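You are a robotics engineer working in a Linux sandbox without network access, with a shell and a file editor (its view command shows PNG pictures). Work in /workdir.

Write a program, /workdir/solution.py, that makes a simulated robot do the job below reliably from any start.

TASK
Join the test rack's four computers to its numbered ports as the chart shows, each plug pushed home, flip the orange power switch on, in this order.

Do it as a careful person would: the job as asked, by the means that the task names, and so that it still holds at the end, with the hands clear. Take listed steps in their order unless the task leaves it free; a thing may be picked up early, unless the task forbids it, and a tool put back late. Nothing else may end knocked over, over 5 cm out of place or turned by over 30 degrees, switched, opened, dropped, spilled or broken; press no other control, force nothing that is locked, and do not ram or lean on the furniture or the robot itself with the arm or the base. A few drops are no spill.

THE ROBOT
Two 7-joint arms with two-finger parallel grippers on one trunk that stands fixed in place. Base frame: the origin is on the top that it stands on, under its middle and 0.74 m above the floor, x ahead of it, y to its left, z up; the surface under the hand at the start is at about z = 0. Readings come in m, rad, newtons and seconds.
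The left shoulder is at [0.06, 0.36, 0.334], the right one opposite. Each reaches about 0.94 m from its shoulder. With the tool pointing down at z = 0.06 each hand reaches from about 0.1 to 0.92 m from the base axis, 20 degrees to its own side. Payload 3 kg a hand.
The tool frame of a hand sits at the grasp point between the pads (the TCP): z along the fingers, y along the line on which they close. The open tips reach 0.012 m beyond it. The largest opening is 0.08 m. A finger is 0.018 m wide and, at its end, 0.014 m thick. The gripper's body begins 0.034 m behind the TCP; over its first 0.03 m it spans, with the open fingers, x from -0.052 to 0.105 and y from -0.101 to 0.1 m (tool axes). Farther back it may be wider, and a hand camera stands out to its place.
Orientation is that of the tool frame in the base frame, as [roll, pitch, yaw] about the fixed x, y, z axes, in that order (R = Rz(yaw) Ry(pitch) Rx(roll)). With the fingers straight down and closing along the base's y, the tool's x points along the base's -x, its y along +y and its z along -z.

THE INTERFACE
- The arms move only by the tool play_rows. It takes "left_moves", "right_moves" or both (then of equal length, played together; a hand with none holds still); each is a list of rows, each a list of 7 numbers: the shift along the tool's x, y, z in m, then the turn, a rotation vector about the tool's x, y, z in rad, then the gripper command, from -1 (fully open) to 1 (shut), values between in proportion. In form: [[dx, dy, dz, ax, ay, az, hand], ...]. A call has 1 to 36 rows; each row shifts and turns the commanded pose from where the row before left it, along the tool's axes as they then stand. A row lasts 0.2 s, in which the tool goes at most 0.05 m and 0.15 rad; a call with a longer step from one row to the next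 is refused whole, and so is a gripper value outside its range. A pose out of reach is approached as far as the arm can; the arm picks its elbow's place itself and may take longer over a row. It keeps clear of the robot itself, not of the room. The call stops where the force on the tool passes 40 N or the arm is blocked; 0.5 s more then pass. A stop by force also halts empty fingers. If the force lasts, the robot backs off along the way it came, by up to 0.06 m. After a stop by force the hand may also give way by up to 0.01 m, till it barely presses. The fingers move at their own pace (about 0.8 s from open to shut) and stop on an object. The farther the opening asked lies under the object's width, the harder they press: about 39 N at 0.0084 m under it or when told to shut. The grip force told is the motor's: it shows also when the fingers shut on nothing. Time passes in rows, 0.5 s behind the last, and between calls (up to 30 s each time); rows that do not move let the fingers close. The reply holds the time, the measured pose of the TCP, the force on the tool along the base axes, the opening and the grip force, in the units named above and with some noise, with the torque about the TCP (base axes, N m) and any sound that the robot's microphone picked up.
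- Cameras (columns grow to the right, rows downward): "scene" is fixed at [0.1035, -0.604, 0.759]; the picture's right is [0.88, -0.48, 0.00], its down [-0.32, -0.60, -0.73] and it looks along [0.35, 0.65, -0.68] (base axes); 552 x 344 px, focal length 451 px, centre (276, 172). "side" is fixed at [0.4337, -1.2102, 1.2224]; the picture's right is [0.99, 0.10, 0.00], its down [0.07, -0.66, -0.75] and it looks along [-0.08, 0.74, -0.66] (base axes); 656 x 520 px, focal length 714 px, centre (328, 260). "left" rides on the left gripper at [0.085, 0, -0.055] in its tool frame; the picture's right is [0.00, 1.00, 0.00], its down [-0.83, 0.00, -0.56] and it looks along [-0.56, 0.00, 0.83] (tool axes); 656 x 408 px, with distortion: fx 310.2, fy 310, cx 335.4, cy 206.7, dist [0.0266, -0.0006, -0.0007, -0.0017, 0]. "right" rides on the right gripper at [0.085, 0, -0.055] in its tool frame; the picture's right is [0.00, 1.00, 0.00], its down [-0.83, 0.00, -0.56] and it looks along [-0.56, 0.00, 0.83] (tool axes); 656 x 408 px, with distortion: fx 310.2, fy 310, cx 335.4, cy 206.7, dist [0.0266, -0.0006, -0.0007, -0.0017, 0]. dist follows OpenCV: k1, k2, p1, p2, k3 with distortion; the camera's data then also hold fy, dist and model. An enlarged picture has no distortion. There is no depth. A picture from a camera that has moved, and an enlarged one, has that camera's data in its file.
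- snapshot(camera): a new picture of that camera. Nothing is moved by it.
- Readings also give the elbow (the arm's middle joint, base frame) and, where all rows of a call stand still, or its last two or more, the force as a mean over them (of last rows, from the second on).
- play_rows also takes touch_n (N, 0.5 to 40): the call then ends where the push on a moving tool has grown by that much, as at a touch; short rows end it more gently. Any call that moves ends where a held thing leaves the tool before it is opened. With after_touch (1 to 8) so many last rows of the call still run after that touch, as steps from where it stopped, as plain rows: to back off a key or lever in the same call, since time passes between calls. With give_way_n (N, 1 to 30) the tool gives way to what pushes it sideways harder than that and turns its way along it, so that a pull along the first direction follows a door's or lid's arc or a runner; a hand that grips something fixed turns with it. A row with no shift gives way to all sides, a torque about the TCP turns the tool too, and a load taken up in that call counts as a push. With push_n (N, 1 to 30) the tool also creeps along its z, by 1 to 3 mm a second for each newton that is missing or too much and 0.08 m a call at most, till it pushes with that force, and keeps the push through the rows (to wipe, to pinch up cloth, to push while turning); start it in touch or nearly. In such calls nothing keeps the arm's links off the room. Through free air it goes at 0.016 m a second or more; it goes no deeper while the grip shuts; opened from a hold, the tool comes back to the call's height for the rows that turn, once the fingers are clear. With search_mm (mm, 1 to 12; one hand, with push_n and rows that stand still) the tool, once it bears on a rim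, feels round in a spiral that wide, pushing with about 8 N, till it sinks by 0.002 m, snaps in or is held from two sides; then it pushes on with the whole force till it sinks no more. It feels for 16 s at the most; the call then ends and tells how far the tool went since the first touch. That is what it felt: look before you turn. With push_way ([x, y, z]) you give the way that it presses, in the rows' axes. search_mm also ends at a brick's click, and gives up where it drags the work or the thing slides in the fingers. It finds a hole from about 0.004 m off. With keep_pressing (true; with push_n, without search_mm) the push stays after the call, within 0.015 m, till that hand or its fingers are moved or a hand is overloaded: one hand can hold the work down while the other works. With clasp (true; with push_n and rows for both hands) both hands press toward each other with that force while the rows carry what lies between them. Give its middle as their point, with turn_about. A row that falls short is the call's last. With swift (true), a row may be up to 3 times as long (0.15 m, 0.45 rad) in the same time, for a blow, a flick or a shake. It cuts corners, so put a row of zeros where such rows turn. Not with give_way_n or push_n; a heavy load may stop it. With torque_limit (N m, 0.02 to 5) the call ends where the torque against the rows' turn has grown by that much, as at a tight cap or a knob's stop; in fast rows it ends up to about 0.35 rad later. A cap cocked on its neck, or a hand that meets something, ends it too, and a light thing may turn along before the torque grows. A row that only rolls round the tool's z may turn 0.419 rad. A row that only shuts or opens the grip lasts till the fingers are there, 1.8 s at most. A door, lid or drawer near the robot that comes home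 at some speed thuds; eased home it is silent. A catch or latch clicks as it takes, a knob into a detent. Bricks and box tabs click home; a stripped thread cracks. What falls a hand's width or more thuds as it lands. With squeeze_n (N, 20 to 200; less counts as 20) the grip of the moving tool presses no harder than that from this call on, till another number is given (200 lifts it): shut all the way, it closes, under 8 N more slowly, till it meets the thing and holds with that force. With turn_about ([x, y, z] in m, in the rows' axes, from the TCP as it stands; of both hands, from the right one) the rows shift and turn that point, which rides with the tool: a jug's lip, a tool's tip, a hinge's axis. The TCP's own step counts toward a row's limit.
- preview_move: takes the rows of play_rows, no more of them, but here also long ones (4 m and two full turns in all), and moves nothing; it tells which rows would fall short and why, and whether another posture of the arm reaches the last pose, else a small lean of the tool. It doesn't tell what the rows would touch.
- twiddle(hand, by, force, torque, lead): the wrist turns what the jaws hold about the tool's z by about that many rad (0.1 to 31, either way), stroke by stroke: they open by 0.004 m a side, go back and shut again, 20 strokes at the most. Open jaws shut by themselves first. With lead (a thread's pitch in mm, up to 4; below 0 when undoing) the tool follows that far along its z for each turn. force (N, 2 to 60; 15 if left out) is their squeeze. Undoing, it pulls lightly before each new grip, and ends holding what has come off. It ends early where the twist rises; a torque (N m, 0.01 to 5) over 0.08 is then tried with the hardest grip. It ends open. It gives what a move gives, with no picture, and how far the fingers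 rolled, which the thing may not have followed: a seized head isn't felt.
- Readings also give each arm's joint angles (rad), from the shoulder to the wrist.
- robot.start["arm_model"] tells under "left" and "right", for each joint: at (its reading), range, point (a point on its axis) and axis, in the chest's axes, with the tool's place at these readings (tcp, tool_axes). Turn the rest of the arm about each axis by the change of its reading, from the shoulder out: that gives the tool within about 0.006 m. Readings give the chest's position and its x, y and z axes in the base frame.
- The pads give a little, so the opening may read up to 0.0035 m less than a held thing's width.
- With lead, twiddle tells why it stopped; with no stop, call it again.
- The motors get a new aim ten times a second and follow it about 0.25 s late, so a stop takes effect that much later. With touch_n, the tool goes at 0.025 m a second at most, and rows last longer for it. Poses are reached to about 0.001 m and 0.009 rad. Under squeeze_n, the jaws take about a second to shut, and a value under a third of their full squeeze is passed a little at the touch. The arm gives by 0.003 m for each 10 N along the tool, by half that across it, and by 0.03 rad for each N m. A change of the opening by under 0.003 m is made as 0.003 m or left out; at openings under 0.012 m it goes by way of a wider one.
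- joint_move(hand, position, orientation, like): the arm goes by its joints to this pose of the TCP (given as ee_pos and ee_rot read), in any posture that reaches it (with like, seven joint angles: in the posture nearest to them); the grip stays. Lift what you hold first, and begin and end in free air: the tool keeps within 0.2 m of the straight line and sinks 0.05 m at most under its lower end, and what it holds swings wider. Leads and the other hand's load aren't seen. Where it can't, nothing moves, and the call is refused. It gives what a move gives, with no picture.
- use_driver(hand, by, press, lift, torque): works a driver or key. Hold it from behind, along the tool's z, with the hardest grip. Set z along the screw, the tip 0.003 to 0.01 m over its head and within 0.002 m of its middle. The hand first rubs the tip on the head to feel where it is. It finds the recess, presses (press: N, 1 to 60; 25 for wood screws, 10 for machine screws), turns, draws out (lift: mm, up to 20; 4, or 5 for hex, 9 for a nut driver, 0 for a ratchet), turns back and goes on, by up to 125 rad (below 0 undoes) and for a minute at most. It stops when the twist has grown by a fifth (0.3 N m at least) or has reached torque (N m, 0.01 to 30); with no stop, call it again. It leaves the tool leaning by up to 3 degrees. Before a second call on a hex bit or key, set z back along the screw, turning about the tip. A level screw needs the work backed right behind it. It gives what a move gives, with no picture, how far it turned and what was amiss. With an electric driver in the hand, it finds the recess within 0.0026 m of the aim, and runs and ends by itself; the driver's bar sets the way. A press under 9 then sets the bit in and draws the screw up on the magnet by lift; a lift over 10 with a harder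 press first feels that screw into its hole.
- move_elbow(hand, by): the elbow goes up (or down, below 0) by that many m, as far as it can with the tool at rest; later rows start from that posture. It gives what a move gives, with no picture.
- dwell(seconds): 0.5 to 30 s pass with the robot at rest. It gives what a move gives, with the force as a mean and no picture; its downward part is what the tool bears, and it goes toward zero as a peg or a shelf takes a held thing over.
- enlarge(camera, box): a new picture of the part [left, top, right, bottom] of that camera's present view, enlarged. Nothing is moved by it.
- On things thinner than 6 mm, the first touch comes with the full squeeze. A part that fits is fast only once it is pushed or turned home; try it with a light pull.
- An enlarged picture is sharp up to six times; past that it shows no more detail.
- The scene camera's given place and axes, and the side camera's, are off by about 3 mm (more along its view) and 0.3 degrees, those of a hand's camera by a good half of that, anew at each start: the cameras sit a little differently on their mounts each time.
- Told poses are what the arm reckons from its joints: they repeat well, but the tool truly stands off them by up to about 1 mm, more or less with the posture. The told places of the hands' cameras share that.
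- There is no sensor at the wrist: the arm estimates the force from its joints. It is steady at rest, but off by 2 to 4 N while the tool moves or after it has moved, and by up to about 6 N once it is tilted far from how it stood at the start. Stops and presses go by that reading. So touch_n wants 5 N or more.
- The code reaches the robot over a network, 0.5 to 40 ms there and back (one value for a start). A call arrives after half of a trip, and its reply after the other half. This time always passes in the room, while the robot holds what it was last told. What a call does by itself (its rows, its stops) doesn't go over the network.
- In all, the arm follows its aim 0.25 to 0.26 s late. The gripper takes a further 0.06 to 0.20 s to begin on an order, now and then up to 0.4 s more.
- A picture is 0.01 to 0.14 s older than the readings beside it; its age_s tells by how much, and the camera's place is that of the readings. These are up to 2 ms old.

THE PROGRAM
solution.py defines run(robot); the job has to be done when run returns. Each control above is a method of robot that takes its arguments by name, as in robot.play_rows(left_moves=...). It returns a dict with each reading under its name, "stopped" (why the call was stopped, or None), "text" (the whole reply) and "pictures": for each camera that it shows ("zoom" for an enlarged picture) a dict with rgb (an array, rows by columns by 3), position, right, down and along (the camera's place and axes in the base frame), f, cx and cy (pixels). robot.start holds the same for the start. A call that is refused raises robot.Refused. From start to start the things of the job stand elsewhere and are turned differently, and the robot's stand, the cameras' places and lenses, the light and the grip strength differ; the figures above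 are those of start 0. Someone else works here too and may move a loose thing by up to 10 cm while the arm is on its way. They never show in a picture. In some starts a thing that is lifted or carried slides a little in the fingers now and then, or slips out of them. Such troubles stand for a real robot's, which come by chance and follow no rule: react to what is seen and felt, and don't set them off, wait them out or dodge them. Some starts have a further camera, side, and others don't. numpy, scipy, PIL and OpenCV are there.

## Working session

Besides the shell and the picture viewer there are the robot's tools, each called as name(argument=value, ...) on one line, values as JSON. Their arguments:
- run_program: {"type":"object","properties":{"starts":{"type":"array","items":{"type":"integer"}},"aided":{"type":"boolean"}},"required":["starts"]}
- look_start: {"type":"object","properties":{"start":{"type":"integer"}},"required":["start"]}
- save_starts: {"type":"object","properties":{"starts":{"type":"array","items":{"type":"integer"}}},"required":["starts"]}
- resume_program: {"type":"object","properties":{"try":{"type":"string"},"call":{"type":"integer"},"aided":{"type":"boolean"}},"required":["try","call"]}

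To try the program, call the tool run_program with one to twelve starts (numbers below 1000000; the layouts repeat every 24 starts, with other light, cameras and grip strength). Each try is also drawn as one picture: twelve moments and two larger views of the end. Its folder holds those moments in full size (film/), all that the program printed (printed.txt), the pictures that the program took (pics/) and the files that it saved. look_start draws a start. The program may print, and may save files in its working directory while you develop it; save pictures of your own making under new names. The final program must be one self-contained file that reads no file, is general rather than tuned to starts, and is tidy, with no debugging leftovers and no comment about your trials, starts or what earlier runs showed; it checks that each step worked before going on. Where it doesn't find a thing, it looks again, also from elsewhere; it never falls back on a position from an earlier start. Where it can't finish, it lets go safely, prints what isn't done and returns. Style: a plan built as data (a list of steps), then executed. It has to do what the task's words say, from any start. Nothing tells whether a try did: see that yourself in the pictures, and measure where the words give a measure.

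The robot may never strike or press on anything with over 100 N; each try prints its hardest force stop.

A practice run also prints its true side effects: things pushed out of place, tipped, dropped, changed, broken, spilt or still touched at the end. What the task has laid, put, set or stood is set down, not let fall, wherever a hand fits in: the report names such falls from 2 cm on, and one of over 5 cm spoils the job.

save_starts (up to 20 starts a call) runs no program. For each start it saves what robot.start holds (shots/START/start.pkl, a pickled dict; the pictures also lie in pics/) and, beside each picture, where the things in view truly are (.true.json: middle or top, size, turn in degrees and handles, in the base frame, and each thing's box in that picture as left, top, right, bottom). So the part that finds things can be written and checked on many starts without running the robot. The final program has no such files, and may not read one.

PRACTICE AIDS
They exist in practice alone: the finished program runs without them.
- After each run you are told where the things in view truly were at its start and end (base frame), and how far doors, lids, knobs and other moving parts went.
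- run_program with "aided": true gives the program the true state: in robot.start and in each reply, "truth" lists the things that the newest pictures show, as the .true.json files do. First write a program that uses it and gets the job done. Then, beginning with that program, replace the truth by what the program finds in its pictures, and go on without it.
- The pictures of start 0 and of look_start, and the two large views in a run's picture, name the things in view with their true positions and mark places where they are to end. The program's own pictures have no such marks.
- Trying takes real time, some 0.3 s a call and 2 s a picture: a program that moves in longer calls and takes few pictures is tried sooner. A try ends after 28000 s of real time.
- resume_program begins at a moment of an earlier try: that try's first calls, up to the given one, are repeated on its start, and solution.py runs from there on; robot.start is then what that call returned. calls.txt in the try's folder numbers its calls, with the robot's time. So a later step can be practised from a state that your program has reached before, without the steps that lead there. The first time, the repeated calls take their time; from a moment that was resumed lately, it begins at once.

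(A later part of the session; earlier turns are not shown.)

```bash
cd /workdir; cat src/e_plug.py src/f_room.py
```

```text
def plug_points():
    """Points (ahead, left, up) on a plug's coloured part, and ones just off it."""
    ring = np.array([[1, 0], [0.9, 0.9], [0, 1], [-0.9, 0.9], [-1, 0], [-0.9, -0.9], [0, -1], [0.9, -0.9]])
    sections = [(9.3, 6.4, 5.5), (7, 6.5, 5.5), (3, 6.5, 5.5), (-2, 6.5, 5.5), (-7, 6.5, 5.5), (-10.5, 6.4, 5.4),
                (-14, 4.5, 4), (-17, 2.9, 2.9), (-20, 2.5, 2.5), (-23, 2, 2)]
    on = [[ahead, *(point * (wide, high))] for ahead, wide, high in sections for point in ring
          if ahead < 0 or point[1] >= 0]
    off = [[ahead, left, 4] for ahead in (14.5, 16.5, 19, 22) for left in (-5, -1, 1, 5)]
    off += [[ahead, side * left, 0] for ahead, left in ((5, 14), (-5, 14), (-19, 9), (-23, 8)) for side in (1, -1)]
    return np.array(on) * 1e-3, np.array(off) * 1e-3


ON_PLUG, OFF_PLUG = plug_points()


@dataclass(eq=False)
class Plug:
    """A loose plug, how well it fits the picture, and points of the table on which other leads lie."""
    colour: str
    place: np.ndarray
    heading: float
    score: float = 0.0
    cables: np.ndarray = field(default_factory=NOWHERE.copy)

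    def points(self, ahead, left=0.0):
        ahead, left = np.broadcast_arrays(ahead, left)
        return self.place + np.stack([ahead, left, 0 * ahead], -1) @ turn([0, 0, self.heading]).T

    def outline(self, cable=0.01):
        ahead = np.arange(NOSE_TIP, PLUG_TAIL - cable, -0.004)
        half = np.interp(ahead, [PLUG_TAIL, TAPER_END, BOOT_REAR], [0.003, 0.004, PLUG_WIDTH / 2])
        return np.vstack([self.points(ahead, half), self.points(ahead, -half)])

    def finger_room(self, ahead=-0.003, opening=0.025, skew=0.0):
        """Points of the table under fingers that stand open round the plug."""
        along, out = np.reshape(np.meshgrid(np.linspace(-1, 1, 5) * FINGER_HALF_WIDTH,
                                            opening / 2 + np.linspace(0, FINGER_THICKNESS, 4)), (2, -1))
        hand = replace(self, place=self.points(ahead), heading=self.heading + skew)
        return np.vstack([hand.points(along, out), hand.points(along, -out)])

    def shifted(self, shift):
        return replace(self, place=self.place + shift)

    def swung(self, sideways):
        heading = self.heading + sideways / SWING_RADIUS
        return replace(self, place=self.points(-SWING_RADIUS) + SWING_RADIUS * level(heading), heading=heading)

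    def pushed(self, shift):
        """The plug after a push; one from the side swings it at the end of its cable."""
        sideways = shift @ level(self.heading + np.pi / 2)
        if abs(sideways) < 0.6 * np.linalg.norm(shift):
            return self.shifted(shift)
        return self.swung(shift @ shift / sideways)

    def touches(self, points, cable=0.0):
        """Whether the plug, or so much of its cable, is at any of these points."""
        return self.distance(points, cable).min() < PLUG_GAP

    def beside(self, other):
        """How far the other plug lies to the left, across the mean of both headings."""
        return (other.place - self.place) @ level(self.heading + wrapped(other.heading - self.heading) / 2 + np.pi / 2)

    def overlaps(self, other):
        return np.mean(self.distance(other.points(np.linspace(TAPER_END, BOOT_FRONT, 10))) < 0.002) > 0.25

    def distance(self, points, cable=0.0):
        ahead, left, _ = ((points - self.place) @ turn([0, 0, self.heading])).T
        half = np.interp(ahead, [TAPER_END, BOOT_REAR], [0.004, PLUG_WIDTH / 2])
        return np.maximum(np.maximum(ahead - NOSE_TIP, PLUG_TAIL - cable - ahead), abs(left) - half)


class Sight:
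    """What a picture tells about the leads."""

    def __init__(self, view):
        self.view, self.colours = view, colour_maps(view.rgb)
        self.any_lead = np.maximum.reduce(list(self.colours.values()))

    def cover(self, points):
        return self.view.sample(self.any_lead, points)

    def likeness(self, colour, places, axes):
        """How well a plug of that colour fits the picture at each pose; other leads may cross it."""
        own = self.colours[colour]
        on, off = [self.view.pixels(places[:, None] + points @ np.swapaxes(axes, -1, -2))
                   for points in (ON_PLUG, OFF_PLUG)]
        return (0.4 * sample(own, on) + 0.6 * sample(self.any_lead, on)).mean(1) - 0.6 * sample(own, off).mean(1)

    def fit(self, plug):
        """The best fitting level pose near a plug's."""
        grid = np.stack(np.meshgrid(*[np.linspace(-1, 1, 5)] * 3), -1).reshape(-1, 3)
        for reach in (0.003, 0.0015, 0.0007):
            places, headings = plug.place + reach * grid * [1, 1, 0], plug.heading + 50 * reach * grid[:, 2]
            scores = self.likeness(plug.colour, places, Rotation.from_rotvec(np.outer(headings, UP)).as_matrix())
            best = scores.argmax()
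            plug = Plug(plug.colour, places[best], wrapped(headings[best]), scores[best])
        return plug

    def guesses(self, colour, places):
        """Distinct poses at these places that a plug of that colour may have."""
        headings, found = np.linspace(-np.pi, np.pi, 36, endpoint=False), []
        scores = np.array([self.likeness(colour, places, turn(heading * UP)[None]) for heading in headings])
        while len(found) < 10 and scores.max() > 0.5:
            row, column = np.unravel_index(scores.argmax(), scores.shape)
            found.append(self.fit(Plug(colour, places[column], headings[row])))
            scores[np.outer(abs(wrapped(headings - headings[row])) < 0.8,
                            np.linalg.norm(places - places[column], axis=1) < 0.009)] = 0
        return found

    def plugs(self, rack, seated):
        """The loose plugs on the table in front of the rack; seated maps jacks to colours."""
        table = rack.point(np.arange(-0.38, 0, 0.001)[:, None], np.arange(-0.3, 0.3, 0.001), PLUG_HEIGHT / 2)
        thickness = cv2.distanceTransform((self.cover(table) > 0.4).astype(np.uint8), cv2.DIST_L2, 5)
        table, thick, found = table[::3, ::3], thickness[::3, ::3] > 3.5, []
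        for colour, own in self.colours.items():
            places = table[thick & (self.view.sample(own, table) > 0.3)]
            jacks = [jack for jack in seated if seated[jack] == colour]
            for jack in jacks:
                boot = rack.jack(jack) - 0.018 * rack.inward
                places = places[np.linalg.norm(self.view.on_plane(boot - self.view.place, table[0, 0], UP) - places,
                                               axis=1) > 0.022]
            guesses = self.guesses(colour, places) if len(places) else []
            groups = [group for count in range(3 - len(jacks)) for group in combinations(guesses, count)
                      if not any(first.overlaps(second) for first, second in combinations(group, 2))]
            found += max(groups, key=lambda group: sum(plug.score - 0.62 for plug in group))
        leads = table[self.cover(table) > 0.5]
        for plug in found:
            itself = (plug.distance(leads, 0.03) < 0.005) & (self.view.sample(self.colours[plug.colour], leads) > 0.3)
            plug.cables = leads[~itself]
        return found

    def lies_on_top(self, first, second):
        """Whether the lead runs unbroken from one of its plugs to the other, so that none lies across it."""
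        lead = np.pad(self.colours[first.colour] > 0.3, 1, constant_values=True)
        parts = cv2.connectedComponents(lead.astype(np.uint8))[1][1:-1, 1:-1]
        (left, top), (right, bottom) = self.view.pixels([first.place, second.place]).round().astype(int)
        return parts[top, left] == parts[bottom, right] > 0

    def standing_out(self, colour, rack, jack):
        """How far the plug in a jack is from being home; None if there is none."""
        shifts = np.arange(-0.004, 0.016, 0.0005)
        places = rack.point(SEATED_DEPTH - NOSE_TIP - shifts, JACK_SIDEWAYS[jack], JACK_HEIGHT)
        scores = cv2.GaussianBlur(self.likeness(colour, places, rack.axes[None]), (0, 0), 1)
        return shifts[scores.argmax()] if scores.max() > 0.6 else None


def shows_gold(view, middle, axes):
    """Whether the picture has the warm colour of contacts on a plug's nose."""
    nose = view.flatten(view.rgb, middle + axes @ CONTACTS, axes[:, 1], axes[:, 0], (88, 24), 2.5e-4)
    red, _, blue = cv2.split(cv2.GaussianBlur(nose.astype(np.float32), (0, 0), 2))
    warmth = (red - blue) / (red + blue + 10)
    warmth -= np.percentile(warmth, 30)
    return np.mean((0.04 < warmth) & (warmth < 0.35)) > 0.07


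def spot_contacts(view, near):
    """Middle of a held plug's eight gold contacts and their length in pixels; or None."""
    red, _, blue = cv2.split(cv2.GaussianBlur(view.rgb.astype(np.float32), (0, 0), 0.8))
    pitch = CONTACT_PITCH * view.focal[0] / ((near - view.place) @ view.axes[2])
    stripes = np.gradient(red - blue, axis=1)
    half = np.array([9, 16]) * pitch
    (left, top), (right, bottom) = np.maximum(0, view.pixels(near) + [-half, half]).astype(int)
    window = np.clip(stripes[top:bottom, left:right], -12, 12)
    columns, rows = np.meshgrid(*[np.arange(-int(reach * pitch), int(reach * pitch) + 1) for reach in (5, 2.2)])
    if np.any(np.less(window.shape, np.add(columns.shape, 3))):
        return None
    length = abs(np.diff(view.pixels([near, near + CONTACT_LENGTH * level(0)])[:, 1]))

    def match(spacing, slope):
        across, down = columns / spacing, rows - slope * columns
        pattern = np.sin(2 * np.pi * across) * (abs(across) < 4) * np.clip(length / 2 - abs(down) + 0.5, 0, 1)
        return best_match(cv2.matchTemplate(window, pattern.astype(np.float32), cv2.TM_CCOEFF_NORMED))

    shape = max(product(pitch * np.linspace(0.88, 1.12, 9), (-0.12, 0, 0.12)), key=lambda values: match(*values)[0])
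    simplex = shape + np.diag([0.02 * pitch, 0.05, 0])[:, :2]
    spacing, slope = minimize(lambda values: -match(*values)[0], shape, method="Nelder-Mead",
                              options=dict(initial_simplex=simplex, xatol=0.005, fatol=1e-4)).x
    score, where = match(spacing, slope)
    if score < 0.6 or where is None:
        return None
    middle = where + [left + columns.max(), top + rows.max()]
    across, down = np.meshgrid(np.arange(-4, 4, 0.125) * spacing, np.arange(-4.5 * pitch, 4.5 * pitch, 0.1))
    patch = sample(stripes, middle + np.stack([across, down + slope * across], -1))
    strength = abs(patch @ np.exp(2j * np.pi * across[0] / spacing))
    striped = down[strength > strength.max() / 2, 0]
    middle[1] += striped.mean()
    first, last = [view.ray(middle + side * spacing * np.array([1, slope])) for side in (-0.5, 0.5)]
    return view.place + CONTACT_PITCH / np.linalg.norm(last - first) * view.ray(middle), 0.1 * len(striped)


def held_plug(view, colour, middle, axes):
    """Middle and axes (ahead, left, up) of a held plug, near the given ones; None if its contacts do not show."""
    sight, seen = Sight(view), spot_contacts(view, middle + axes @ CONTACTS)
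    if seen is None:
        return None
    contacts, length = seen
    poses = np.array([axes @ turn([0, pitch, 0]) for pitch in np.linspace(-0.6, 0.6, 121)])
    lengths = np.ptp([view.pixels(contacts + end * CONTACT_LENGTH * poses[:, :, 0])[:, 1] for end in (-0.5, 0.5)], 0)
    axes = poses[np.argmax(sight.likeness(colour, contacts - poses @ CONTACTS, poses) - 0.05 * abs(lengths - length))]
    expected = middle + axes @ CONTACTS
    if abs(contacts[2] - expected[2]) < 0.002:
        contacts = view.on_plane(contacts - view.place, (contacts + expected) / 2, UP)
    return contacts - axes @ CONTACTS, axes
class Room:
    """Boxes that the hand has to keep off, as (low corner, high corner) in the rack's axes."""

    def __init__(self, rack, seated=(), known=True):
        self.rack = rack
        boxes = [([-0.003, -0.26, -1], [0.2, 0.26, 0.025]), ([0, -0.25, -1], [0.2, 0.25, RACK_TOP]),
                 ([0.012, -0.11, -1], [0.2, 0.11, SWITCH_TOP]), ([0.14, -1, -1], [1, 1, 0.38]),
                 ([-1, -1, -1], [1, -0.33, 0.055]), ([-1, 0.33, -1], [1, 1, 0.055])]
        for jack in seated:
            sideways = JACK_SIDEWAYS[jack]
            boxes += [([-0.036, sideways - 0.007, -1], [0, sideways + 0.007, JACK_HEIGHT + 0.006]),
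                      ([-0.06, sideways - 0.007, -1], [0, sideways + 0.007, JACK_HEIGHT - 0.01])]
        if not known:
            boxes.append(([-1, -1, -1], [1, 1, 0.12]))
        self.low, self.high = np.swapaxes(boxes, 0, 1)

    def clearance(self, place, axes, opening):
        """Least distance from the hand to the boxes, and from its body to what lies on the table."""
        points = self.rack.local(place + np.vstack([HAND_BODY, finger_points(opening)]) @ axes.T)
        boxes = np.maximum(self.low - points[:, None], points[:, None] - self.high).max(2).min()
        return min(boxes, points[:len(HAND_BODY), 2].min() - PLUG_HEIGHT)


@dataclass
class Grasp:
    """How the hand takes a plug: its turn against the plug's heading, its lean, and the fingers' place."""
    skew: float
    tilt: float
    roll: float
    ahead: float
    opening: float
    camera_ahead: bool

    @property
    def serves_to_plug_in(self):
        """The nose stands free of the fingers, and the camera sees its contacts."""
        return self.ahead < 0.005 and (self.camera_ahead or self.tilt - 30 * self.ahead < 0.36)

    def axes(self, heading, roll=0.0):
        return tool_axes(heading, self.tilt, roll) @ turn(np.pi * self.camera_ahead * UP)

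    def pose(self, plug):
        axes = self.axes(plug.heading + self.skew, self.roll)
        tips = (finger_points(self.opening) @ axes.T)[:, 2].min()
        height = max(0.0165, 0.002 - tips)
        return plug.points(self.ahead) * [1, 1, 0] + height * UP - 0.008 * axes[:, 2] * [1, 1, 0], axes

    def margins(self, plug, others, room):
        """How far the fingers stay from other plugs, and the hand from the room."""
        fingers = plug.finger_room(self.ahead, self.opening, self.skew)
        return (min((other.distance(fingers).min() for other in others if other is not plug), default=1.0),
                room.clearance(*self.pose(plug), self.opening))

    def snags(self, plug):
        """How many points of other leads lie where the fingers come down and close."""
        ahead, left, _ = abs((plug.cables - plug.points(self.ahead)) @ turn([0, 0, plug.heading + self.skew])).T
        return np.sum((ahead < FINGER_HALF_WIDTH + 0.001) & (left < self.opening / 2 + 0.008))

    def penalty(self, plug, others, room):
        """Grows for a leaning or turned hand and for fingers near other leads; infinite if it cannot be."""
        gap, clear = self.margins(plug, others, room)
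        if gap < 0.002 or clear < 0.003:
            return np.inf
        return (16 * self.skew ** 2 + 4 * (self.tilt - 0.1) ** 2 + 4 * abs(self.roll) + 0.7 * self.camera_ahead
                + 100 * abs(self.ahead + 0.003) + 100 * max(0, 0.025 - self.opening)
                + 300 * max(0, PLUG_GAP - gap) + 200 * max(0, 0.006 - clear) + min(4, 0.3 * self.snags(plug)))


GRASPS = [Grasp(skew, tilt, roll, ahead, opening + 0.02 * abs(skew), camera_ahead)
          for skew in (0, 0.2, -0.2, 0.4, -0.4) for tilt in (0.05, 0.25, 0.45) for roll in (0, 0.12, -0.12)
          for ahead in (-0.003, -0.007, 0.0, 0.009, 0.02) for opening in (0.025, 0.021)
          for camera_ahead in (False, True) if ahead < 0.005 or (abs(skew) < 0.3 and tilt < 0.3)]


def possible_grasps(plug, plugs, room):
    """(penalty, grasp) of all grasps for which there is room, the best first."""
    near = [other for other in plugs if other is not plug and np.linalg.norm(other.place - plug.place) < 0.07]
    plug = replace(plug, cables=plug.cables[plug.distance(plug.cables) < 0.04])
    rated = [(grasp.penalty(plug, near, room), grasp) for grasp in GRASPS]
    return sorted((item for item in rated if item[0] < np.inf), key=lambda item: item[0])


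def least_penalty(plug, plugs, room, to_plug_in=False):
    return min((penalty for penalty, grasp in possible_grasps(plug, plugs, room)
                if grasp.serves_to_plug_in or not to_plug_in), default=np.inf)


def near_rack(plug, room):
    """Whether the hand is too wide to take the plug where it lies, even with nothing else about."""
    return least_penalty(replace(plug, cables=NOWHERE), [], room) > 0.45


def open_spot(plug, plugs, rack):
    """A place before the middle of the rack, far from other plugs, at which to turn a plug over."""
    def merit(spot):
        gaps = [other.distance(spot, 0.05) for other in plugs if other is not plug]
        return min([0.05, *gaps]) - 0.1 * np.linalg.norm(spot - plug.place)

    spots = [rack.point(depth, sideways, 0) for depth in (-0.125, -0.15) for sideways in np.linspace(-0.1, 0.06, 9)]
    return max((spot for spot in spots if -0.03 < spot[1] < 0.11), key=merit)


def rolled_pose(spot, heading, grasp, roll, gap):
    """Pose of a hand over a spot, rolled so, with its body that far from the table."""
    axes = grasp.axes(heading, roll)
    return np.r_[spot[:2], gap - (HAND_BODY @ axes.T)[:, 2].min()], axes
```

```bash
cd /workdir; cat src/f_tidy.py
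```

```text
@dataclass
class Stroke:
    """The shut fingers are set down behind a plug, or on it where they do not fit, and drawn back."""
    first: tuple
    last: tuple
    on_top: bool
    swept: np.ndarray


@dataclass
class Move:
    """What may be done with a loose plug, at a cost: it stays, is carried, or is pushed by a stroke."""
    cost: float
    plug: Plug
    result: Plug
    stroke: Stroke = None

    @property
    def stays(self):
        return self.result is self.plug


def within_reach(plug, rack):
    depth, sideways, _ = rack.local(plug.place)
    return WORK_DEPTHS[0] < depth < WORK_DEPTHS[1] and abs(sideways) < 0.22 and np.hypot(*plug.place[:2]) > 0.16


def carries(plug, rack, penalty):
    """Short carries. Swings leave the rest of a lead where it is; a pull along the cable drags it."""
    for sideways, ahead in product(0.008 * np.arange(-15, 16), 0.012 * np.arange(-3, 8)):
        swung = plug.swung(sideways)
        result = swung.shifted(ahead * level(swung.heading))
        if within_reach(result, rack) and np.hypot(sideways, ahead) > 0.01:
            yield Move(0.04 + 0.02 * penalty + abs(sideways) + 2.5 * abs(ahead), plug, result)


def edge_pose(point, height, heading, tilt):
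    """Pose of the shut hand whose fingers' lowest edge lies over that point."""
    axes = tool_axes(heading, tilt)
    return np.r_[point[:2], height] - axes @ [FINGER_HALF_WIDTH, 0, FINGER_TIP], axes


def under_tips(edge, heading, plugs, travel=0.0):
    """The plugs that the shut fingers meet, as they stand with their edge there and are drawn back."""
    ahead, left = np.meshgrid(np.arange(2 * FINGER_HALF_WIDTH, -travel - 0.001, -0.003),
                              np.linspace(-1, 1, 7) * FINGER_THICKNESS)
    tips = edge + ahead[..., None] * level(heading) + left[..., None] * level(heading + np.pi / 2)
    return [plug for plug in plugs if plug.distance(tips).min() < 0.002]


def footholds(plug, heading, others, room):
    """(cost, edge, gap, height, tilt) of places for the shut fingers behind a plug, or else behind its cable."""
    frame = turn([0, 0, heading])
    for back, lane in ((0.002, 0), *product([0.002], (0.009, -0.009, 0.016, -0.016)), (0.04, 0), (0.06, 0)):
        middle, height = plug.points(-back) + lane * frame[:, 1], 0.007 if back < 0.03 else 0.001
        outline = (plug.outline(back + 0.01) - middle) @ frame
        behind = outline[abs(outline[:, 1]) < FINGER_THICKNESS + 0.002, 0].max()
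        for lack, tilt in product((0, 0.0015, 0.003, 0.005, 0.008, 0.011, 0.014), (0.1, 0.3, 0.5)):
            gap = 0.004 + 0.005 * tilt - lack
            edge = middle + (behind + gap) * frame[:, 0]
            if ((lack < 0.004 or tilt > 0.2) and room.clearance(*edge_pose(edge, height, heading, tilt), 0) > 0.002
                    and not under_tips(edge, heading, others)):
                cost = abs(lane) + 3 * back + 15 * lack + 0.05 * len(under_tips(edge, heading, others, 0.04))
                yield cost, edge, gap, height, tilt
                break


def pushes(plug, plugs, room):
    """The strokes that bring a plug to a place within the hand's reach."""
    others = [other for other in plugs if other is not plug and np.linalg.norm(other.place - plug.place) < 0.15]
    for heading in (plug.heading, *(room.rack.heading + 0.2 * np.arange(-15, 16))):
        back, across = -level(heading), np.outer([-0.01, 0, 0.01], level(heading + np.pi / 2))
        lengths = [length for length in np.arange(0.018, 0.15, 0.007)
                   if within_reach(plug.pushed(length * back), room.rack)][:9]
        holds = list(footholds(plug, heading, others, room)) if lengths else []
        if not holds:
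            continue
        cost, edge, gap, height, tilt = min(holds, key=lambda hold: hold[0])
        cost += 0.04 + 0.2 * np.cos(heading - plug.heading) ** 2 + 0.02 * wrapped(heading - room.rack.heading) ** 2
        for length in lengths:
            swept = np.vstack([np.vstack([plug.pushed(part * back).points(np.linspace(0.02, -0.06, 5)),
                                          edge + part * back + across]) for part in np.linspace(0.01, length, 7)])
            last = edge_pose(edge + (length + gap) * back, min(height, 0.005), heading, max(0.1, tilt - 7 * length))
            yield Move(cost + length, plug, plug.pushed(length * back),
                       Stroke(edge_pose(edge, height, heading, tilt), last, gap < 0.004, swept))


def seen_from(plugs, groups):
    """How far each point of each group lies ahead of each plug, and how far to its left."""
    places, aheads = np.transpose([(complex(*plug.place[:2]), np.exp(1j * plug.heading)) for plug in plugs])
    local = (np.asarray(groups) @ [1, 1j, 0] - places[:, None, None]) / aheads[:, None, None]
    return local.real, local.imag


def relations(firsts, seconds):
    """For each pair of plugs: how much the second crowds the first, how near to the first the cables cross,
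    and how far the second lies to the first one's left."""
    ahead, left = seen_from(firsts, [plug.points(np.arange(0.0165, -0.14, -0.01)) for plug in seconds])
    crowding = np.maximum(np.minimum(0.022 - abs(ahead + 0.003), 0.042 - abs(left)),
                          np.minimum(0.04 - abs(ahead), 0.024 - abs(left)))
    crossing = ((abs(left) < np.where(abs(ahead) < 0.015, 0.022, 0.008))
                * np.interp(ahead, [-0.14, -0.03, 0.024, 0.03], [0, 0.15, 0.15, 0]))
    return np.array([1250 * np.clip(crowding[..., :4].max(2), 0, 0.015) ** 2, crossing.max(2), left[..., 2]])


def in_the_way(firsts, seconds):
    """For each pair of moves, whether the first one's plug lies and remains on the way of the second one's stroke."""
    pushing = [n for n, move in enumerate(seconds) if move.stroke]
    met = np.zeros((len(firsts) + 1, len(seconds)), bool)
    if pushing:
        ahead, left = seen_from([firsts[0].plug, *(move.result for move in firsts)],
                                [seconds[n].stroke.swept for n in pushing])
        half = np.interp(ahead, [-0.09, -0.02, 0.024, 0.032], [0.004, 0.013, 0.013, 0], left=0)
        met[:, pushing] = np.any(abs(left) < half, axis=2)
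    return met[0] & met[1:]


def clashes(firsts, seconds, needed=None):
    """For each pair of moves of two plugs, what it costs that they hinder each other or change places."""
    first, second = firsts[0].plug, seconds[0].plug
    results = [move.result for move in firsts], [move.result for move in seconds]
    (_, crossed, order), (crowding, crossing, new_order) = [
        relations(*pair) + (relations(*pair[::-1]).T * [1, 1, -1]).transpose(2, 0, 1)
        for pair in (([first], [second]), results)]
    untouched = np.outer([move.stays for move in firsts], [move.stays for move in seconds])
    alongside = np.cos(first.heading - second.heading) > 0 and np.linalg.norm(first.place - second.place) < 0.1
    return (crowding * (~untouched | (needed in (first, second))) + np.maximum(0, crossing - crossed)
            + (0.6 if first.colour == second.colour else 0.2) * alongside * (order * new_order < 0)
            + 0.3 * (in_the_way(firsts, seconds) | in_the_way(seconds, firsts).T))


def next_move(options, needed):
    """Choose for each plug the move that fits best with the others; returns the one to make first, or None."""
    chosen, totals = np.zeros((1, 0), int), np.zeros(1)
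    for own in options:
        costs = totals[:, None] + [move.cost for move in own]
        for other, column in zip(options, chosen.T):
            used, where = np.unique(column, return_inverse=True)
            costs += clashes([other[n] for n in used], own, needed)[where]
        rows, columns = np.unravel_index(np.argsort(costs, axis=None)[:1500], costs.shape)
        chosen, totals = np.c_[chosen[rows], columns], costs[rows, columns]

    def turn_of(move):
        hindered = sum(clashes([move], own[:1]).item() for own in options if own[0].plug is not move.plug)
        return 3 * hindered + move.plug.place[0]

    return min((own[n] for own, n in zip(options, chosen[0]) if n), key=turn_of, default=None)
```

```bash
cd /workdir; cat src/g_job.py
```

```text
class Job:
    """What is known of the bench, and the steps that work on it."""

    def __init__(self, robot):
        readings = dict(robot.start)
        self.arms = [Arm(robot, readings, side) for side in ("right", "left")]
        self.arm, self.rack, self.sight = self.arms[0], None, None
        self.wiring, self.seated = {}, {}
        self.set_down_at, self.roll_sense = None, {}
        self.failures = 0

    @property
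    def room(self):
        if self.rack is None:
            return Room(Rack(np.array([0.38, 0.0, 0.0]), 0.0), known=False)
        return Room(self.rack, self.seated)

    def use(self, arm):
        if arm is not self.arm:
            self.park()
            self.arm = arm

    def park(self, arm=None):
        arm = arm or self.arm
        arm.travel(np.array([0.45, 0.36 * arm.linkage.sign, 0.5]), tool_axes(0), self.room)

    def get_ready(self):
        """Lift both hands over the chart, behind which the fingers may hang, and only then draw them back."""
        for arm in self.arms:
            arm.line(np.r_[arm.place[:2], max(arm.place[2], 0.44)])
            arm.line(np.r_[0.44, arm.place[1:]], step=0.04)
            arm.calibrate()
        self.park(self.arms[1])

    # Looking

    def locate_rack(self):
        """Search for the rack, then measure it from both sides and from the middle."""
        arm, self.rack = self.arm, None
        for sideways in (0.05, 0.15, -0.05, 0.25):
            arm.travel(np.array([0.29, sideways, 0.17]), tool_axes(0, 0.25), self.room)
            view = arm.look()
            self.rack = find_rack(view)
            if self.rack:
                break
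        else:
            raise Trouble("the rack's jacks are not to be seen")
        shots = [((arm.place, arm.axes), self.rack.spot_jacks(view))]
        for depth, sideways, height in ((-0.1, 0.14, 0.125), (-0.1, -0.14, 0.125), (-0.14, 0, 0.2)):
            self.face_rack(depth, sideways, height)
            shots.append(((arm.place, arm.axes), self.rack.spot_jacks(arm.look())))
        self.rack = fit_rack(self.rack, arm.camera, shots)

    def face_rack(self, depth, sideways, height):
        self.arm.set_opening(0.08)
        self.arm.travel(self.rack.point(depth, sideways, height), tool_axes(self.rack.heading, 0.25), self.room)

    def read_wiring(self):
        """Read the rack's labels and find them at the ends of the chart's lines; list short links first."""
        arm, rack, labels = self.arm, self.rack, []
        self.face_rack(-0.125, 0, 0.17 + 0.01 * self.failures)
        for jacks in (COMPUTER_JACKS[:2], PORT_JACKS, COMPUTER_JACKS[2:]):
            view = arm.look_closer(rack.point(0, JACK_SIDEWAYS[list(jacks)].mean(), 0.058), 240)
            labels += [rack_label(view, rack, jack) for jack in jacks]
        sideways, height = ((-0.04, 0.45), (-0.12, 0.47), (0.04, 0.47), (-0.04, 0.5))[self.failures % 4]
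        arm.travel(rack.point(-0.055, sideways, height), tool_axes(rack.heading, 0.35), self.room)
        wiring = read_chart(arm.look(), rack, labels)
        self.wiring = dict(sorted(wiring.items(), key=lambda lead: np.ptp(JACK_SIDEWAYS[list(lead[1])])))

    def loose_plugs(self, colours):
        """Look down on the table, from several places if need be, till the loose plugs of those colours show."""
        wanted = sum(2 - list(self.seated.values()).count(colour) for colour in colours)
        best = (-1, None, [])
        self.let_go()
        for depth, sideways in np.roll([(-0.1, 0), (-0.13, -0.1), (-0.13, 0.1), (-0.06, 0)], -self.failures, 0):
            self.arm.travel(self.rack.point(depth, sideways, 0.27), tool_axes(self.rack.heading, -0.42), self.room)
            self.arm.set_opening(0.08)
            sight = Sight(self.arm.look())
            plugs = sight.plugs(self.rack, self.seated)
            best = max(best, (sum(plug.colour in colours for plug in plugs), sight, plugs), key=lambda item: item[0])
            if best[0] >= wanted:
                break
        _, self.sight, plugs = best
        return sorted(plugs, key=lambda plug: -self.rack.local(plug.place)[0])

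    # Moving loose plugs

    def make_room(self):
        """Draw away the plugs that lie so near the rack that the hand cannot take them."""
        for _ in range(20):
            plugs = self.loose_plugs(self.wiring)
            near = [plug for plug in plugs if near_rack(plug, self.room)]
            if not near:
                return
            if not self.tidy(plugs, dict.fromkeys(near, 1.0)):
                raise Trouble(f"the fingers cannot get at a {near[0].colour} plug")

    def tidy(self, plugs, burdens, needed=None, keep_clear=NOWHERE):
        """Make one move toward a better order; burdens tell what it costs to leave a plug. Tells whether it did."""
        options = [[Move(burdens.get(plug, 0), plug, plug), *self.moves(plug, plugs, keep_clear)] for plug in plugs]
        for _ in range(12):
            move = next_move(options, needed)
            if move is None:
                break
            if self.push(move.stroke) if move.stroke else self.carry(move.plug, move.result, plugs):
                return True
            for other in options[plugs.index(move.plug)][1:]:
                other.cost += (np.linalg.norm(other.result.place - move.result.place) < 0.025
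                               and bool(other.stroke) == bool(move.stroke))
        return False

    def moves(self, plug, plugs, keep_clear):
        """The ways to move a plug; places at those points, in a loop to come, by an arm or on cables cost more."""
        penalty, leads = least_penalty(plug, plugs, self.room), list(self.wiring.values())
        shoulders = [arm.linkage.shoulder for arm in self.arms]
        moves = [*(carries(plug, self.rack, penalty) if penalty < np.inf else ()),
                 *(pushes(plug, plugs, self.room) if penalty > 0.45 else ())]
        loops = np.vstack([NOWHERE, *map(self.rack.loop_area, leads[:leads.index(self.wiring[plug.colour])])])
        cables = plug.cables[np.min([other.distance(plug.cables, 0.12) for other in plugs], 0) > 0.006]
        for move in moves:
            move.cost += (0.3 * move.result.touches(keep_clear) + 0.02 * move.result.touches(loops)
                          + 5 * max(0, 0.245 - level_gap(shoulders, move.result.place))
                          + min(0.08, 0.005 * np.sum(move.result.distance(cables) < 0.014)))
        return [move for move in moves if all(np.linalg.norm(move.result.place - self.rack.jack(jack)) < LEAD_SPAN
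                                              for jack in self.wiring[plug.colour] if jack in self.seated)]

    def easiest(self, first, last, penalty, arms=None, limit=np.inf):
        """(cost, arm, postures) of the easiest way from one pose to another; none over the limit is sought."""
        ways = []
        for arm in arms or self.arms:
            extra = penalty + 2 * (arm.side == "left") + 0.5 * (arm is not self.arm)
            cost, postures = arm.linkage.chain(first, last, limit - extra)
            ways.append((cost + extra, arm, postures))
        return min(ways, key=lambda way: way[0])

    def push(self, stroke):
        """Make a stroke with the hand either way round; tells whether an arm can."""
        ways = []
        for spin in (0, np.pi):
            first, last = [(place, axes @ turn(spin * UP)) for place, axes in (stroke.first, stroke.last)]
            if min(self.room.clearance(*pose, 0) for pose in (first, last)) > 0.001:
                ways.append((*self.easiest(first, last, spin / 4), replace(stroke, first=first, last=last)))
        cost, arm, postures, stroke = min(ways, key=lambda way: way[0], default=[np.inf] * 4)
        if cost < HARDEST_WAY:
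            self.use(arm)
            self.draw_back(stroke, postures[0])
        return cost < HARDEST_WAY

    def draw_back(self, stroke, posture):
        arm, (first, axes), (last, last_axes) = self.arm, stroke.first, stroke.last
        back = (last - first) * [1, 1, 0] / np.linalg.norm((last - first)[:2])
        arm.set_opening(0)
        arm.travel(raised(first + 0.02 * back), axes, self.room, like=posture)
        if not (arm.lower(first + 0.014 * UP) and arm.lower(first)):
            if not stroke.on_top or arm.place[2] > first[2] + 0.012:
                raise Trouble("something is in the fingers' way")
            arm.line(arm.aim - 0.002 * UP)
            last, last_axes = arm.aim + 0.024 * back, axes
        arm.line(last, last_axes, step=0.005, touch_n=15)
        arm.line(arm.aim - 0.004 * back + 0.004 * UP)
        arm.line(raised(arm.aim))

    def carry(self, plug, goal, plugs):
        """Carry a plug low over the table; tells whether an arm can."""
        way = self.best_way(plug, plugs, lambda grasp: grasp.pose(goal), limit=HARDEST_WAY)
        if way:
            self.take(plug, *way, lift=0.02)
            place, axes = self.set_down_at = way[2].pose(goal)
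            self.arm.line(place + 0.02 * UP, axes, step=0.005, touch_n=15)
            self.set_down(np.r_[self.arm.aim[:2], place[2]])
        return bool(way)

    def best_way(self, plug, plugs, goal, arms=None, limit=np.inf):
        """The easiest way to take a plug to the pose that goal gives for a grasp: (arm, postures, grasp) or None."""
        best, tried = None, set()
        for penalty, grasp in possible_grasps(plug, plugs, self.room):
            kind, last = (grasp.skew, grasp.tilt, grasp.roll, grasp.camera_ahead), goal(grasp)
            if penalty + 0.8 < limit and kind not in tried and last is not None:
                tried.add(kind)
                cost, arm, postures = self.easiest(grasp.pose(plug), last, penalty, arms, limit - 0.3)
                if cost < limit:
                    best, limit = (arm, postures, grasp), cost
        return best

    def take(self, plug, arm, postures, grasp, lift=0.058):
        """Look at a plug from close above, grip it by its sides and lift it."""
        self.use(arm)
        place, axes = grasp.pose(plug)
        arm.set_opening(grasp.opening)
        arm.travel(raised(place), axes, self.room, like=postures[0])
        plugs = Sight(arm.look()).plugs(self.rack, self.seated)
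        seen = next((other for other in plugs if other.colour == plug.colour
                     and np.linalg.norm(other.place - plug.place) < 0.008
                     and abs(wrapped(other.heading - plug.heading)) < 0.3), None)
        if seen is None or min(grasp.margins(seen, [other for other in plugs if other.score > 0.85], self.room)) < 0:
            raise Trouble(f"the {plug.colour} plug does not lie as it was seen")
        place, axes = grasp.pose(seen)
        if not (arm.lower(place + 0.03 * UP, axes) and arm.lower(place)):
            raise Trouble(f"something is in the fingers' way at the {plug.colour} plug")
        self.set_down_at = arm.place, axes
        arm.set_opening(0)
        arm.line(place + lift * UP, step=0.012)
        if not 0.006 < arm.opening < 0.019:
            raise Trouble(f"the {plug.colour} plug is not held well")

    def set_down(self, place):
        arm = self.arm
        arm.lower(place)
        self.set_down_at = None
        arm.set_opening(arm.opening + 0.008)
        arm.line(arm.aim + 0.014 * UP)
        arm.set_opening(0.036)

    def let_go(self):
        """Set a held plug down on its place, and lift the hand."""
        arm = self.arm
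        if self.set_down_at is not None and arm.opening > 0.002:
            place, axes = self.set_down_at
            arm.line(raised(arm.aim), step=0.01)
            try:
                arm.travel(raised(place), axes, self.room, slack=0.015)
            except Trouble:
                depth, sideways, _ = self.rack.local(arm.aim)
                place = self.rack.point(min(depth, WORK_DEPTHS[1]), sideways, place[2])
                arm.line(raised(place))
            self.set_down(place)
        self.set_down_at = None
        if arm.place[2] < CARRY_HEIGHT - 0.003:
            arm.line(raised(arm.aim), step=0.01)

    # Plugging in

    def hand_at(self, jack, grasp, depth, height):
        return self.rack.point(depth, JACK_SIDEWAYS[jack], height), grasp.axes(self.rack.heading)

    def end_for(self, colour, jack, plugs):
        """The loose plug that can go to a jack without crossing its lead's other end."""
        own = [plug for plug in plugs if plug.colour == colour]
        if not own:
            raise Trouble(f"no loose {colour} plug is to be seen")
        return own[-1] if (own[0].beside(own[-1]) > 0) == (jack == min(self.wiring[colour])) else own[0]

    def way_to(self, jack, plug, plugs, limit):
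        """The way to bring a plug to a jack; every other new attempt prefers to see it from its nose."""
        def way(fits):
            return self.best_way(plug, plugs, limit=limit, goal=lambda grasp: (
                (*self.hand_at(jack, grasp, -0.015, 0.058), (STAND_OFF - 0.015) * self.rack.inward)
                if grasp.serves_to_plug_in and fits(grasp) else None))

        return self.failures % 2 and way(lambda grasp: grasp.camera_ahead) or way(lambda grasp: True)

    def choose_plug(self, colour, jack):
        """The plug for a jack, all loose plugs and the way to bring it there; moves what hinders that."""
        closes = colour in self.seated.values() and not self.failures
        loop = self.rack.loop_area(self.wiring[colour]) if closes else NOWHERE
        for count in range(8):
            plugs = self.loose_plugs([colour])
            plug = self.end_for(colour, jack, plugs)
            way = self.way_to(jack, plug, plugs, HARDEST_WAY + 2 * count)
            burdens = {other: near_rack(other, self.room) or 0.25 * (other is not plug and other.touches(loop))
                       for other in plugs if count < 3}
            cramped = not way or least_penalty(plug, plugs, self.room, True) > 2 + count
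            if self.failures > 1 and count == 0 or not way:
                burdens[plug] = 0.5 + near_rack(plug, self.room)
            elif cramped:
                burdens[plug] = 0.04 * min(10, least_penalty(plug, [], self.room, True))
            if (cramped or any(burdens.values())) and self.tidy(plugs, burdens, plug if cramped else None, loop):
                continue
            way = way or self.way_to(jack, plug, plugs, np.inf)
            if not way:
                break
            return plug, plugs, way
        raise Trouble(f"the hand cannot take a {colour} plug")

    def plug_in_early(self, colour, jack):
        """Plug in an end that lies ready, unless that disturbs other leads or bars the way to a plug."""
        plugs = self.loose_plugs(self.wiring)
        own, plug = [plug for plug in plugs if plug.colour == colour], self.end_for(colour, jack, plugs)
        room, lane = Room(self.rack, [*self.seated, jack]), self.rack.jack(jack) - 0.05 * self.rack.inward
        barred = any(other.distance(lane) < 0.03 or not any(move.cost < 0.25 for move in pushes(other, [], room))
                     for other in plugs if other is not plug and near_rack(other, room))
        if len(own) == 2 and self.sight.lies_on_top(*own) and not barred and not self.failures:
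            way = self.way_to(jack, plug, plugs, limit=4.5)
            if way:
                self.bring(jack, plug, plugs, way)

    def plug_in(self, colour, jack):
        for _ in range(7):
            if jack not in self.seated:
                self.bring(jack, *self.choose_plug(colour, jack))
        if jack not in self.seated:
            raise Trouble(f"the {colour} plug does not come to lie with its contacts up")

    def bring(self, jack, plug, plugs, way):
        """Take a plug to its jack and insert it; one whose contacts are not on top is turned over instead."""
        arm, postures, grasp = way
        self.take(plug, *way)
        on_edge = arm.opening < FLAT_WIDTHS[0]
        held = None if on_edge else self.present(plug.colour, jack, grasp, postures[1])
        if held:
            self.insert(plug.colour, jack, *held)
            return
        spot = open_spot(plug, plugs, self.rack)
        self.set_down_at = self.set_down_at[0] + (spot - plug.place) * [1, 1, 0], self.set_down_at[1]
        plugs = self.loose_plugs([plug.colour])
        plug = min(plugs, key=lambda other: (other.colour != plug.colour, np.linalg.norm(other.place - spot)))
        if on_edge or plug.colour not in self.roll_sense:
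            self.roll_sense[plug.colour] = self.contacts_side(plug)
        self.turn_over(plug, plugs, spot, self.roll_sense[plug.colour])

    def present(self, colour, jack, grasp, posture):
        """Hold the plug before its jack and see how it sits: its middle and axes, or None if it is rolled."""
        arm, axes, above_plug = self.arm, self.rack.axes, self.set_down_at[0][2] - PLUG_HEIGHT / 2
        arm.travel(*self.hand_at(jack, grasp, -STAND_OFF, CARRY_HEIGHT), self.room, slack=0.015, like=posture)
        arm.line(*self.hand_at(jack, grasp, -STAND_OFF, JACK_HEIGHT + above_plug))
        arm.rest()
        middle = arm.place + (0.008 * np.sin(grasp.tilt) - grasp.ahead) * self.rack.inward - above_plug * UP
        view = arm.look_closer(middle, 300)
        held = held_plug(view, colour, middle, axes)
        if held is None and arm.opening > FLAT_WIDTHS[1]:
            return None
        if held is None and Sight(view).likeness(colour, middle[None], axes[None])[0] > 0.85:
            return (middle, axes) if shows_gold(view, middle, axes) else None
        if held is None or abs(held[0][2] - middle[2]) > 0.008 + 0.02 * abs(held[1][2, 0]):
            raise Trouble(f"the {colour} plug does not sit in the fingers as it should")
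        return held

    def turn_over(self, plug, plugs, spot, sense):
        """Roll a plug a quarter turn, which twists its cable, and let it down as far rolled as the hand can."""
        heading = self.rack.heading
        way = self.best_way(plug, plugs, lambda grasp: (
            (raised(spot), grasp.axes(heading)) if grasp.ahead < 0.005 else None), [self.arms[sense > 0]])
        if not way:
            raise Trouble(f"the {plug.colour} plug cannot be turned over")
        arm, postures, grasp = way
        self.take(plug, *way)
        arm.travel(raised(spot), grasp.axes(heading), self.room, slack=0.015, like=postures[1])
        for roll, gap in ((0.5, 0.05), (1.0, 0.035), (1.55, 0.03), (1.0, 0.03), (0.62, 0.025)):
            arm.line(*rolled_pose(spot, heading, grasp, sense * roll, gap))
        arm.line(arm.aim - 0.015 * UP, step=0.005, touch_n=8)
        self.set_down_at = None
        arm.set_opening(0.04)
        arm.line(arm.aim - 0.02 * arm.aim_axes[:, 2] + 0.03 * UP)
        arm.line(arm.aim + 0.02 * UP, grasp.axes(heading))

    def contacts_side(self, plug):
        """Look at one flank of a plug's nose: 1 if its contacts face left, else -1."""
        arm, poses = self.arm, []
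        for side, heading in product((1, -1), (plug.heading, plug.heading + np.pi)):
            pose = plug.points(CONTACTS[0], 0.13 * side) + 0.055 * level(heading) + 0.12 * UP, tool_axes(heading, -0.42)
            poses.append((min((cost for cost, _ in arm.linkage.postures(*pose)), default=np.inf), side, pose))
        _, side, pose = min(poses, key=lambda item: item[0])
        arm.travel(*pose, self.room)
        view = arm.look_closer(plug.place, 180)
        return side if shows_gold(view, Sight(view).fit(plug).place - 0.003 * UP, turn(plug.heading * UP)) else -side

    def insert(self, colour, jack, middle, plug_axes):
        """Line the held plug up with the jack and push it home; one that does not latch is drawn out again."""
        arm, rack = self.arm, self.rack
        nose = arm.axes.T @ (middle + NOSE_TIP * plug_axes[:, 0] - arm.place)
        error = turn_between(plug_axes, rack.axes)
        for share in np.linspace(1, 0, 11):
            axes = turn(share * error) @ arm.axes
            place = rack.jack(jack) - axes @ nose
            if ((1 - share) * np.linalg.norm(error) < 0.06
                    and Room(rack).clearance(place + SEATED_DEPTH * rack.inward, axes, PLUG_WIDTH) > 0):
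                break
        else:
            raise Trouble(f"the {colour} plug sits badly in the fingers")
        arm.line(place - 0.02 * rack.inward, axes, step=0.01)
        arm.line(place - 0.005 * rack.inward, step=0.008)
        arm.latched = False
        try:
            arm.line(place + 0.004 * rack.inward, step=0.002, touch_n=7)
            home = self.push_home(nose)
        except Trouble:
            home = arm.latched
        for _ in range(3):
            if not home and self.depth_of(nose) > -0.01:
                arm.line(arm.aim - (self.depth_of(nose) + 0.02) * rack.inward, step=0.002)
        if self.depth_of(nose) <= -0.01:
            raise Trouble(f"the {colour} plug did not go home")
        self.seated[jack] = colour
        self.release()

    def depth_of(self, nose):
        """How far a point that rides with the tool is behind the rack's face."""
        return self.rack.local(self.arm.place + self.arm.axes @ nose)[0]

    def push_home(self, nose):
        """Push the held plug, harder and rocking if need be; tells whether its latch has snapped in."""
        arm, rack = self.arm, self.rack
        inward = (arm.axes.T @ rack.inward).tolist()
        arm.rest(3, push_n=22, search_mm=4, push_way=inward)
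        if not arm.latched:
            arm.rest(3, push_n=30, search_mm=5, push_way=inward)
        for axis, step in ((rack.left, 0.02), (UP, 0.01)):
            if not arm.latched and self.depth_of(nose) > 0.003:
                spin = step * arm.axes.T @ axis
                arm.play([[0, 0, 0, *(sign * spin).tolist(), arm.grip] for sign in [-1] * 4 + [1] * 8 + [-1] * 4],
                         push_n=24, push_way=inward, turn_about=nose.tolist())
                arm.rest(3, push_n=24, search_mm=1, push_way=inward)
        return arm.latched and self.depth_of(nose) > SEATED_DEPTH / 2

    def release(self):
        """Open round a plug that sits in its jack, and leave it upward."""
        arm, self.set_down_at = self.arm, None
        arm.set_opening(0.018)
        arm.line(arm.aim + 0.022 * UP, step=0.008)
        arm.line(arm.aim - 0.025 * self.rack.inward + 0.005 * UP)

    def gaps(self):
        """For each filled jack, how far its plug is from being home; None where it does not show."""
        arm, rack, gaps = self.arm, self.rack, dict.fromkeys(self.seated)
        for depth, sideways, height in ((-0.11, 0, 0.19), (-0.06, 0.08, 0.2), (-0.06, -0.08, 0.2)):
            self.face_rack(depth, sideways, height)
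            for jacks in (COMPUTER_JACKS[:2], PORT_JACKS, COMPUTER_JACKS[2:]):
                doubtful = [jack for jack in jacks if jack in gaps and (gaps[jack] is None or gaps[jack] > HOME_GAP)]
                if doubtful:
                    middle = rack.point(-0.015, JACK_SIDEWAYS[list(jacks)].mean(), JACK_HEIGHT)
                    sight = Sight(arm.look_closer(middle, 240))
                    seen = {jack: sight.standing_out(self.seated[jack], rack, jack) for jack in doubtful}
                    gaps.update({jack: gap for jack, gap in seen.items() if gap is not None})
            if all(gap is not None and gap <= HOME_GAP for gap in gaps.values()):
                break
        return gaps

    def check_plugs(self):
        """See that every plug is home; push in again or plug in anew those that are not."""
        for colour, jacks in self.wiring.items():
            for jack in jacks:
                self.plug_in(colour, jack)
        for jack, gap in self.gaps().items():
            colour = self.seated[jack]
            if gap is None:
                del self.seated[jack]
                if any(plug.colour == colour and self.rack.local(plug.place)[0] < -0.03
                       for plug in self.loose_plugs([colour])):
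                    raise Trouble(f"a {colour} plug has come out")
                self.seated[jack] = colour
            elif gap > HOME_GAP:
                self.push_again(jack, gap)
                raise Trouble(f"a {colour} plug was not home")

    def push_again(self, jack, gap):
        """Grip a plug that stands out of its jack, and push it home."""
        arm, rack = self.arm, self.rack
        nose = rack.point(SEATED_DEPTH - gap, JACK_SIDEWAYS[jack], JACK_HEIGHT)
        place, axes = nose - 0.026 * rack.inward + 0.0105 * UP, tool_axes(rack.heading, 0.05)
        arm.set_opening(0.019)
        arm.travel(place + 0.03 * UP, axes, self.room)
        arm.line(place, step=0.003, touch_n=7)
        arm.set_opening(0)
        arm.latched = False
        try:
            self.push_home(arm.axes.T @ (nose - arm.place))
        finally:
            self.release()

    # The switch

    def spot_switch(self):
        """Depth and sideways place of the orange knob on the rack's top."""
        rack, size, scale = self.rack, (500, 160), 5e-4
        self.arm.travel(rack.point(-0.04, 0, 0.24), tool_axes(rack.heading, -0.1), self.room)
        self.arm.set_opening(0.08)
        view, middle = self.arm.look(), rack.point(0.04, 0, SWITCH_TOP - 0.005)
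        top = view.flatten(view.rgb.astype(np.float32), middle, -rack.left, -rack.inward, size, scale)
        hue, saturation, _ = cv2.split(cv2.cvtColor(cv2.GaussianBlur(top, (0, 0), 2), cv2.COLOR_RGB2HSV))
        knob = np.argwhere((abs(hue - 26) < 14) & (saturation > 0.5))
        if len(knob) < 200:
            raise Trouble("the orange switch is not to be seen")
        row, column = (np.median(knob, 0) - np.array(size[::-1]) / 2) * scale
        return rack.local(middle - column * rack.left - row * rack.inward)[:2]

    def switch_on(self):
        """Slide the orange switch over with the shut fingers, and see that it has gone over."""
        arm, rack = self.arm, self.rack
        depth, sideways = self.spot_switch()
        if depth < SWITCH_MIDWAY:
            arm.set_opening(0)
            arm.travel(rack.point(depth - 0.026, sideways, 0.135), tool_axes(rack.heading), self.room)
            arm.line(rack.point(depth - 0.024, sideways, RACK_TOP + 0.0155), step=0.008, touch_n=8)
            arm.line(arm.aim + 0.029 * rack.inward, step=0.003, touch_n=12)
            arm.line(arm.aim - 0.006 * rack.inward + 0.04 * UP)
            if self.spot_switch()[0] < SWITCH_MIDWAY:
                raise Trouble("the switch has not gone over")


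@dataclass
class Step:
    name: str
    action: callable
    arguments: tuple = ()
    can_wait: bool = False


def preparation(job):
    return [Step("get ready", job.get_ready), Step("locate the rack", job.locate_rack),
            Step("read the chart", job.read_wiring)]


def patching(job):
    """All computers' ends first: a lead with a loose end stays out to the side, off the other plugs."""
    ends = [Step(f"plug the {colour} lead into its {end}", job.plug_in, (colour, jacks[number]))
            for number, end in enumerate(("computer", "port")) for colour, jacks in job.wiring.items()]
    early = [replace(step, action=job.plug_in_early) for step in reversed(ends[2:4])]
    first_round = [replace(step, can_wait=True) for step in (*early, Step("make room", job.make_room), *ends)]
    return [*first_round, *ends, Step("check the plugs", job.check_plugs), Step("switch on", job.switch_on)]


def attempt(job, step):
    """Do one step, trying again after trouble; tells whether it was done."""
    for job.failures in range(ATTEMPTS):
        try:
            step.action(*step.arguments)
            return True
        except SETBACKS as trouble:
            print(f"{step.name}: {trouble}")
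        try:
            job.let_go()
        except Trouble as trouble:
            print(f"letting go: {trouble}")
    return False


def execute(job, steps):
    """Do the steps in turn; returns those that are left undone."""
    for number, step in enumerate(steps):
        if not attempt(job, step) and not step.can_wait:
            return steps[number:]
    return []


def run(robot):
    job = Job(robot)
    undone = execute(job, preparation(job)) or execute(job, patching(job))
    undone += execute(job, [Step("move the hand clear", job.park)])
    if undone:
        print("Not done:", "; ".join(step.name for step in undone))
```

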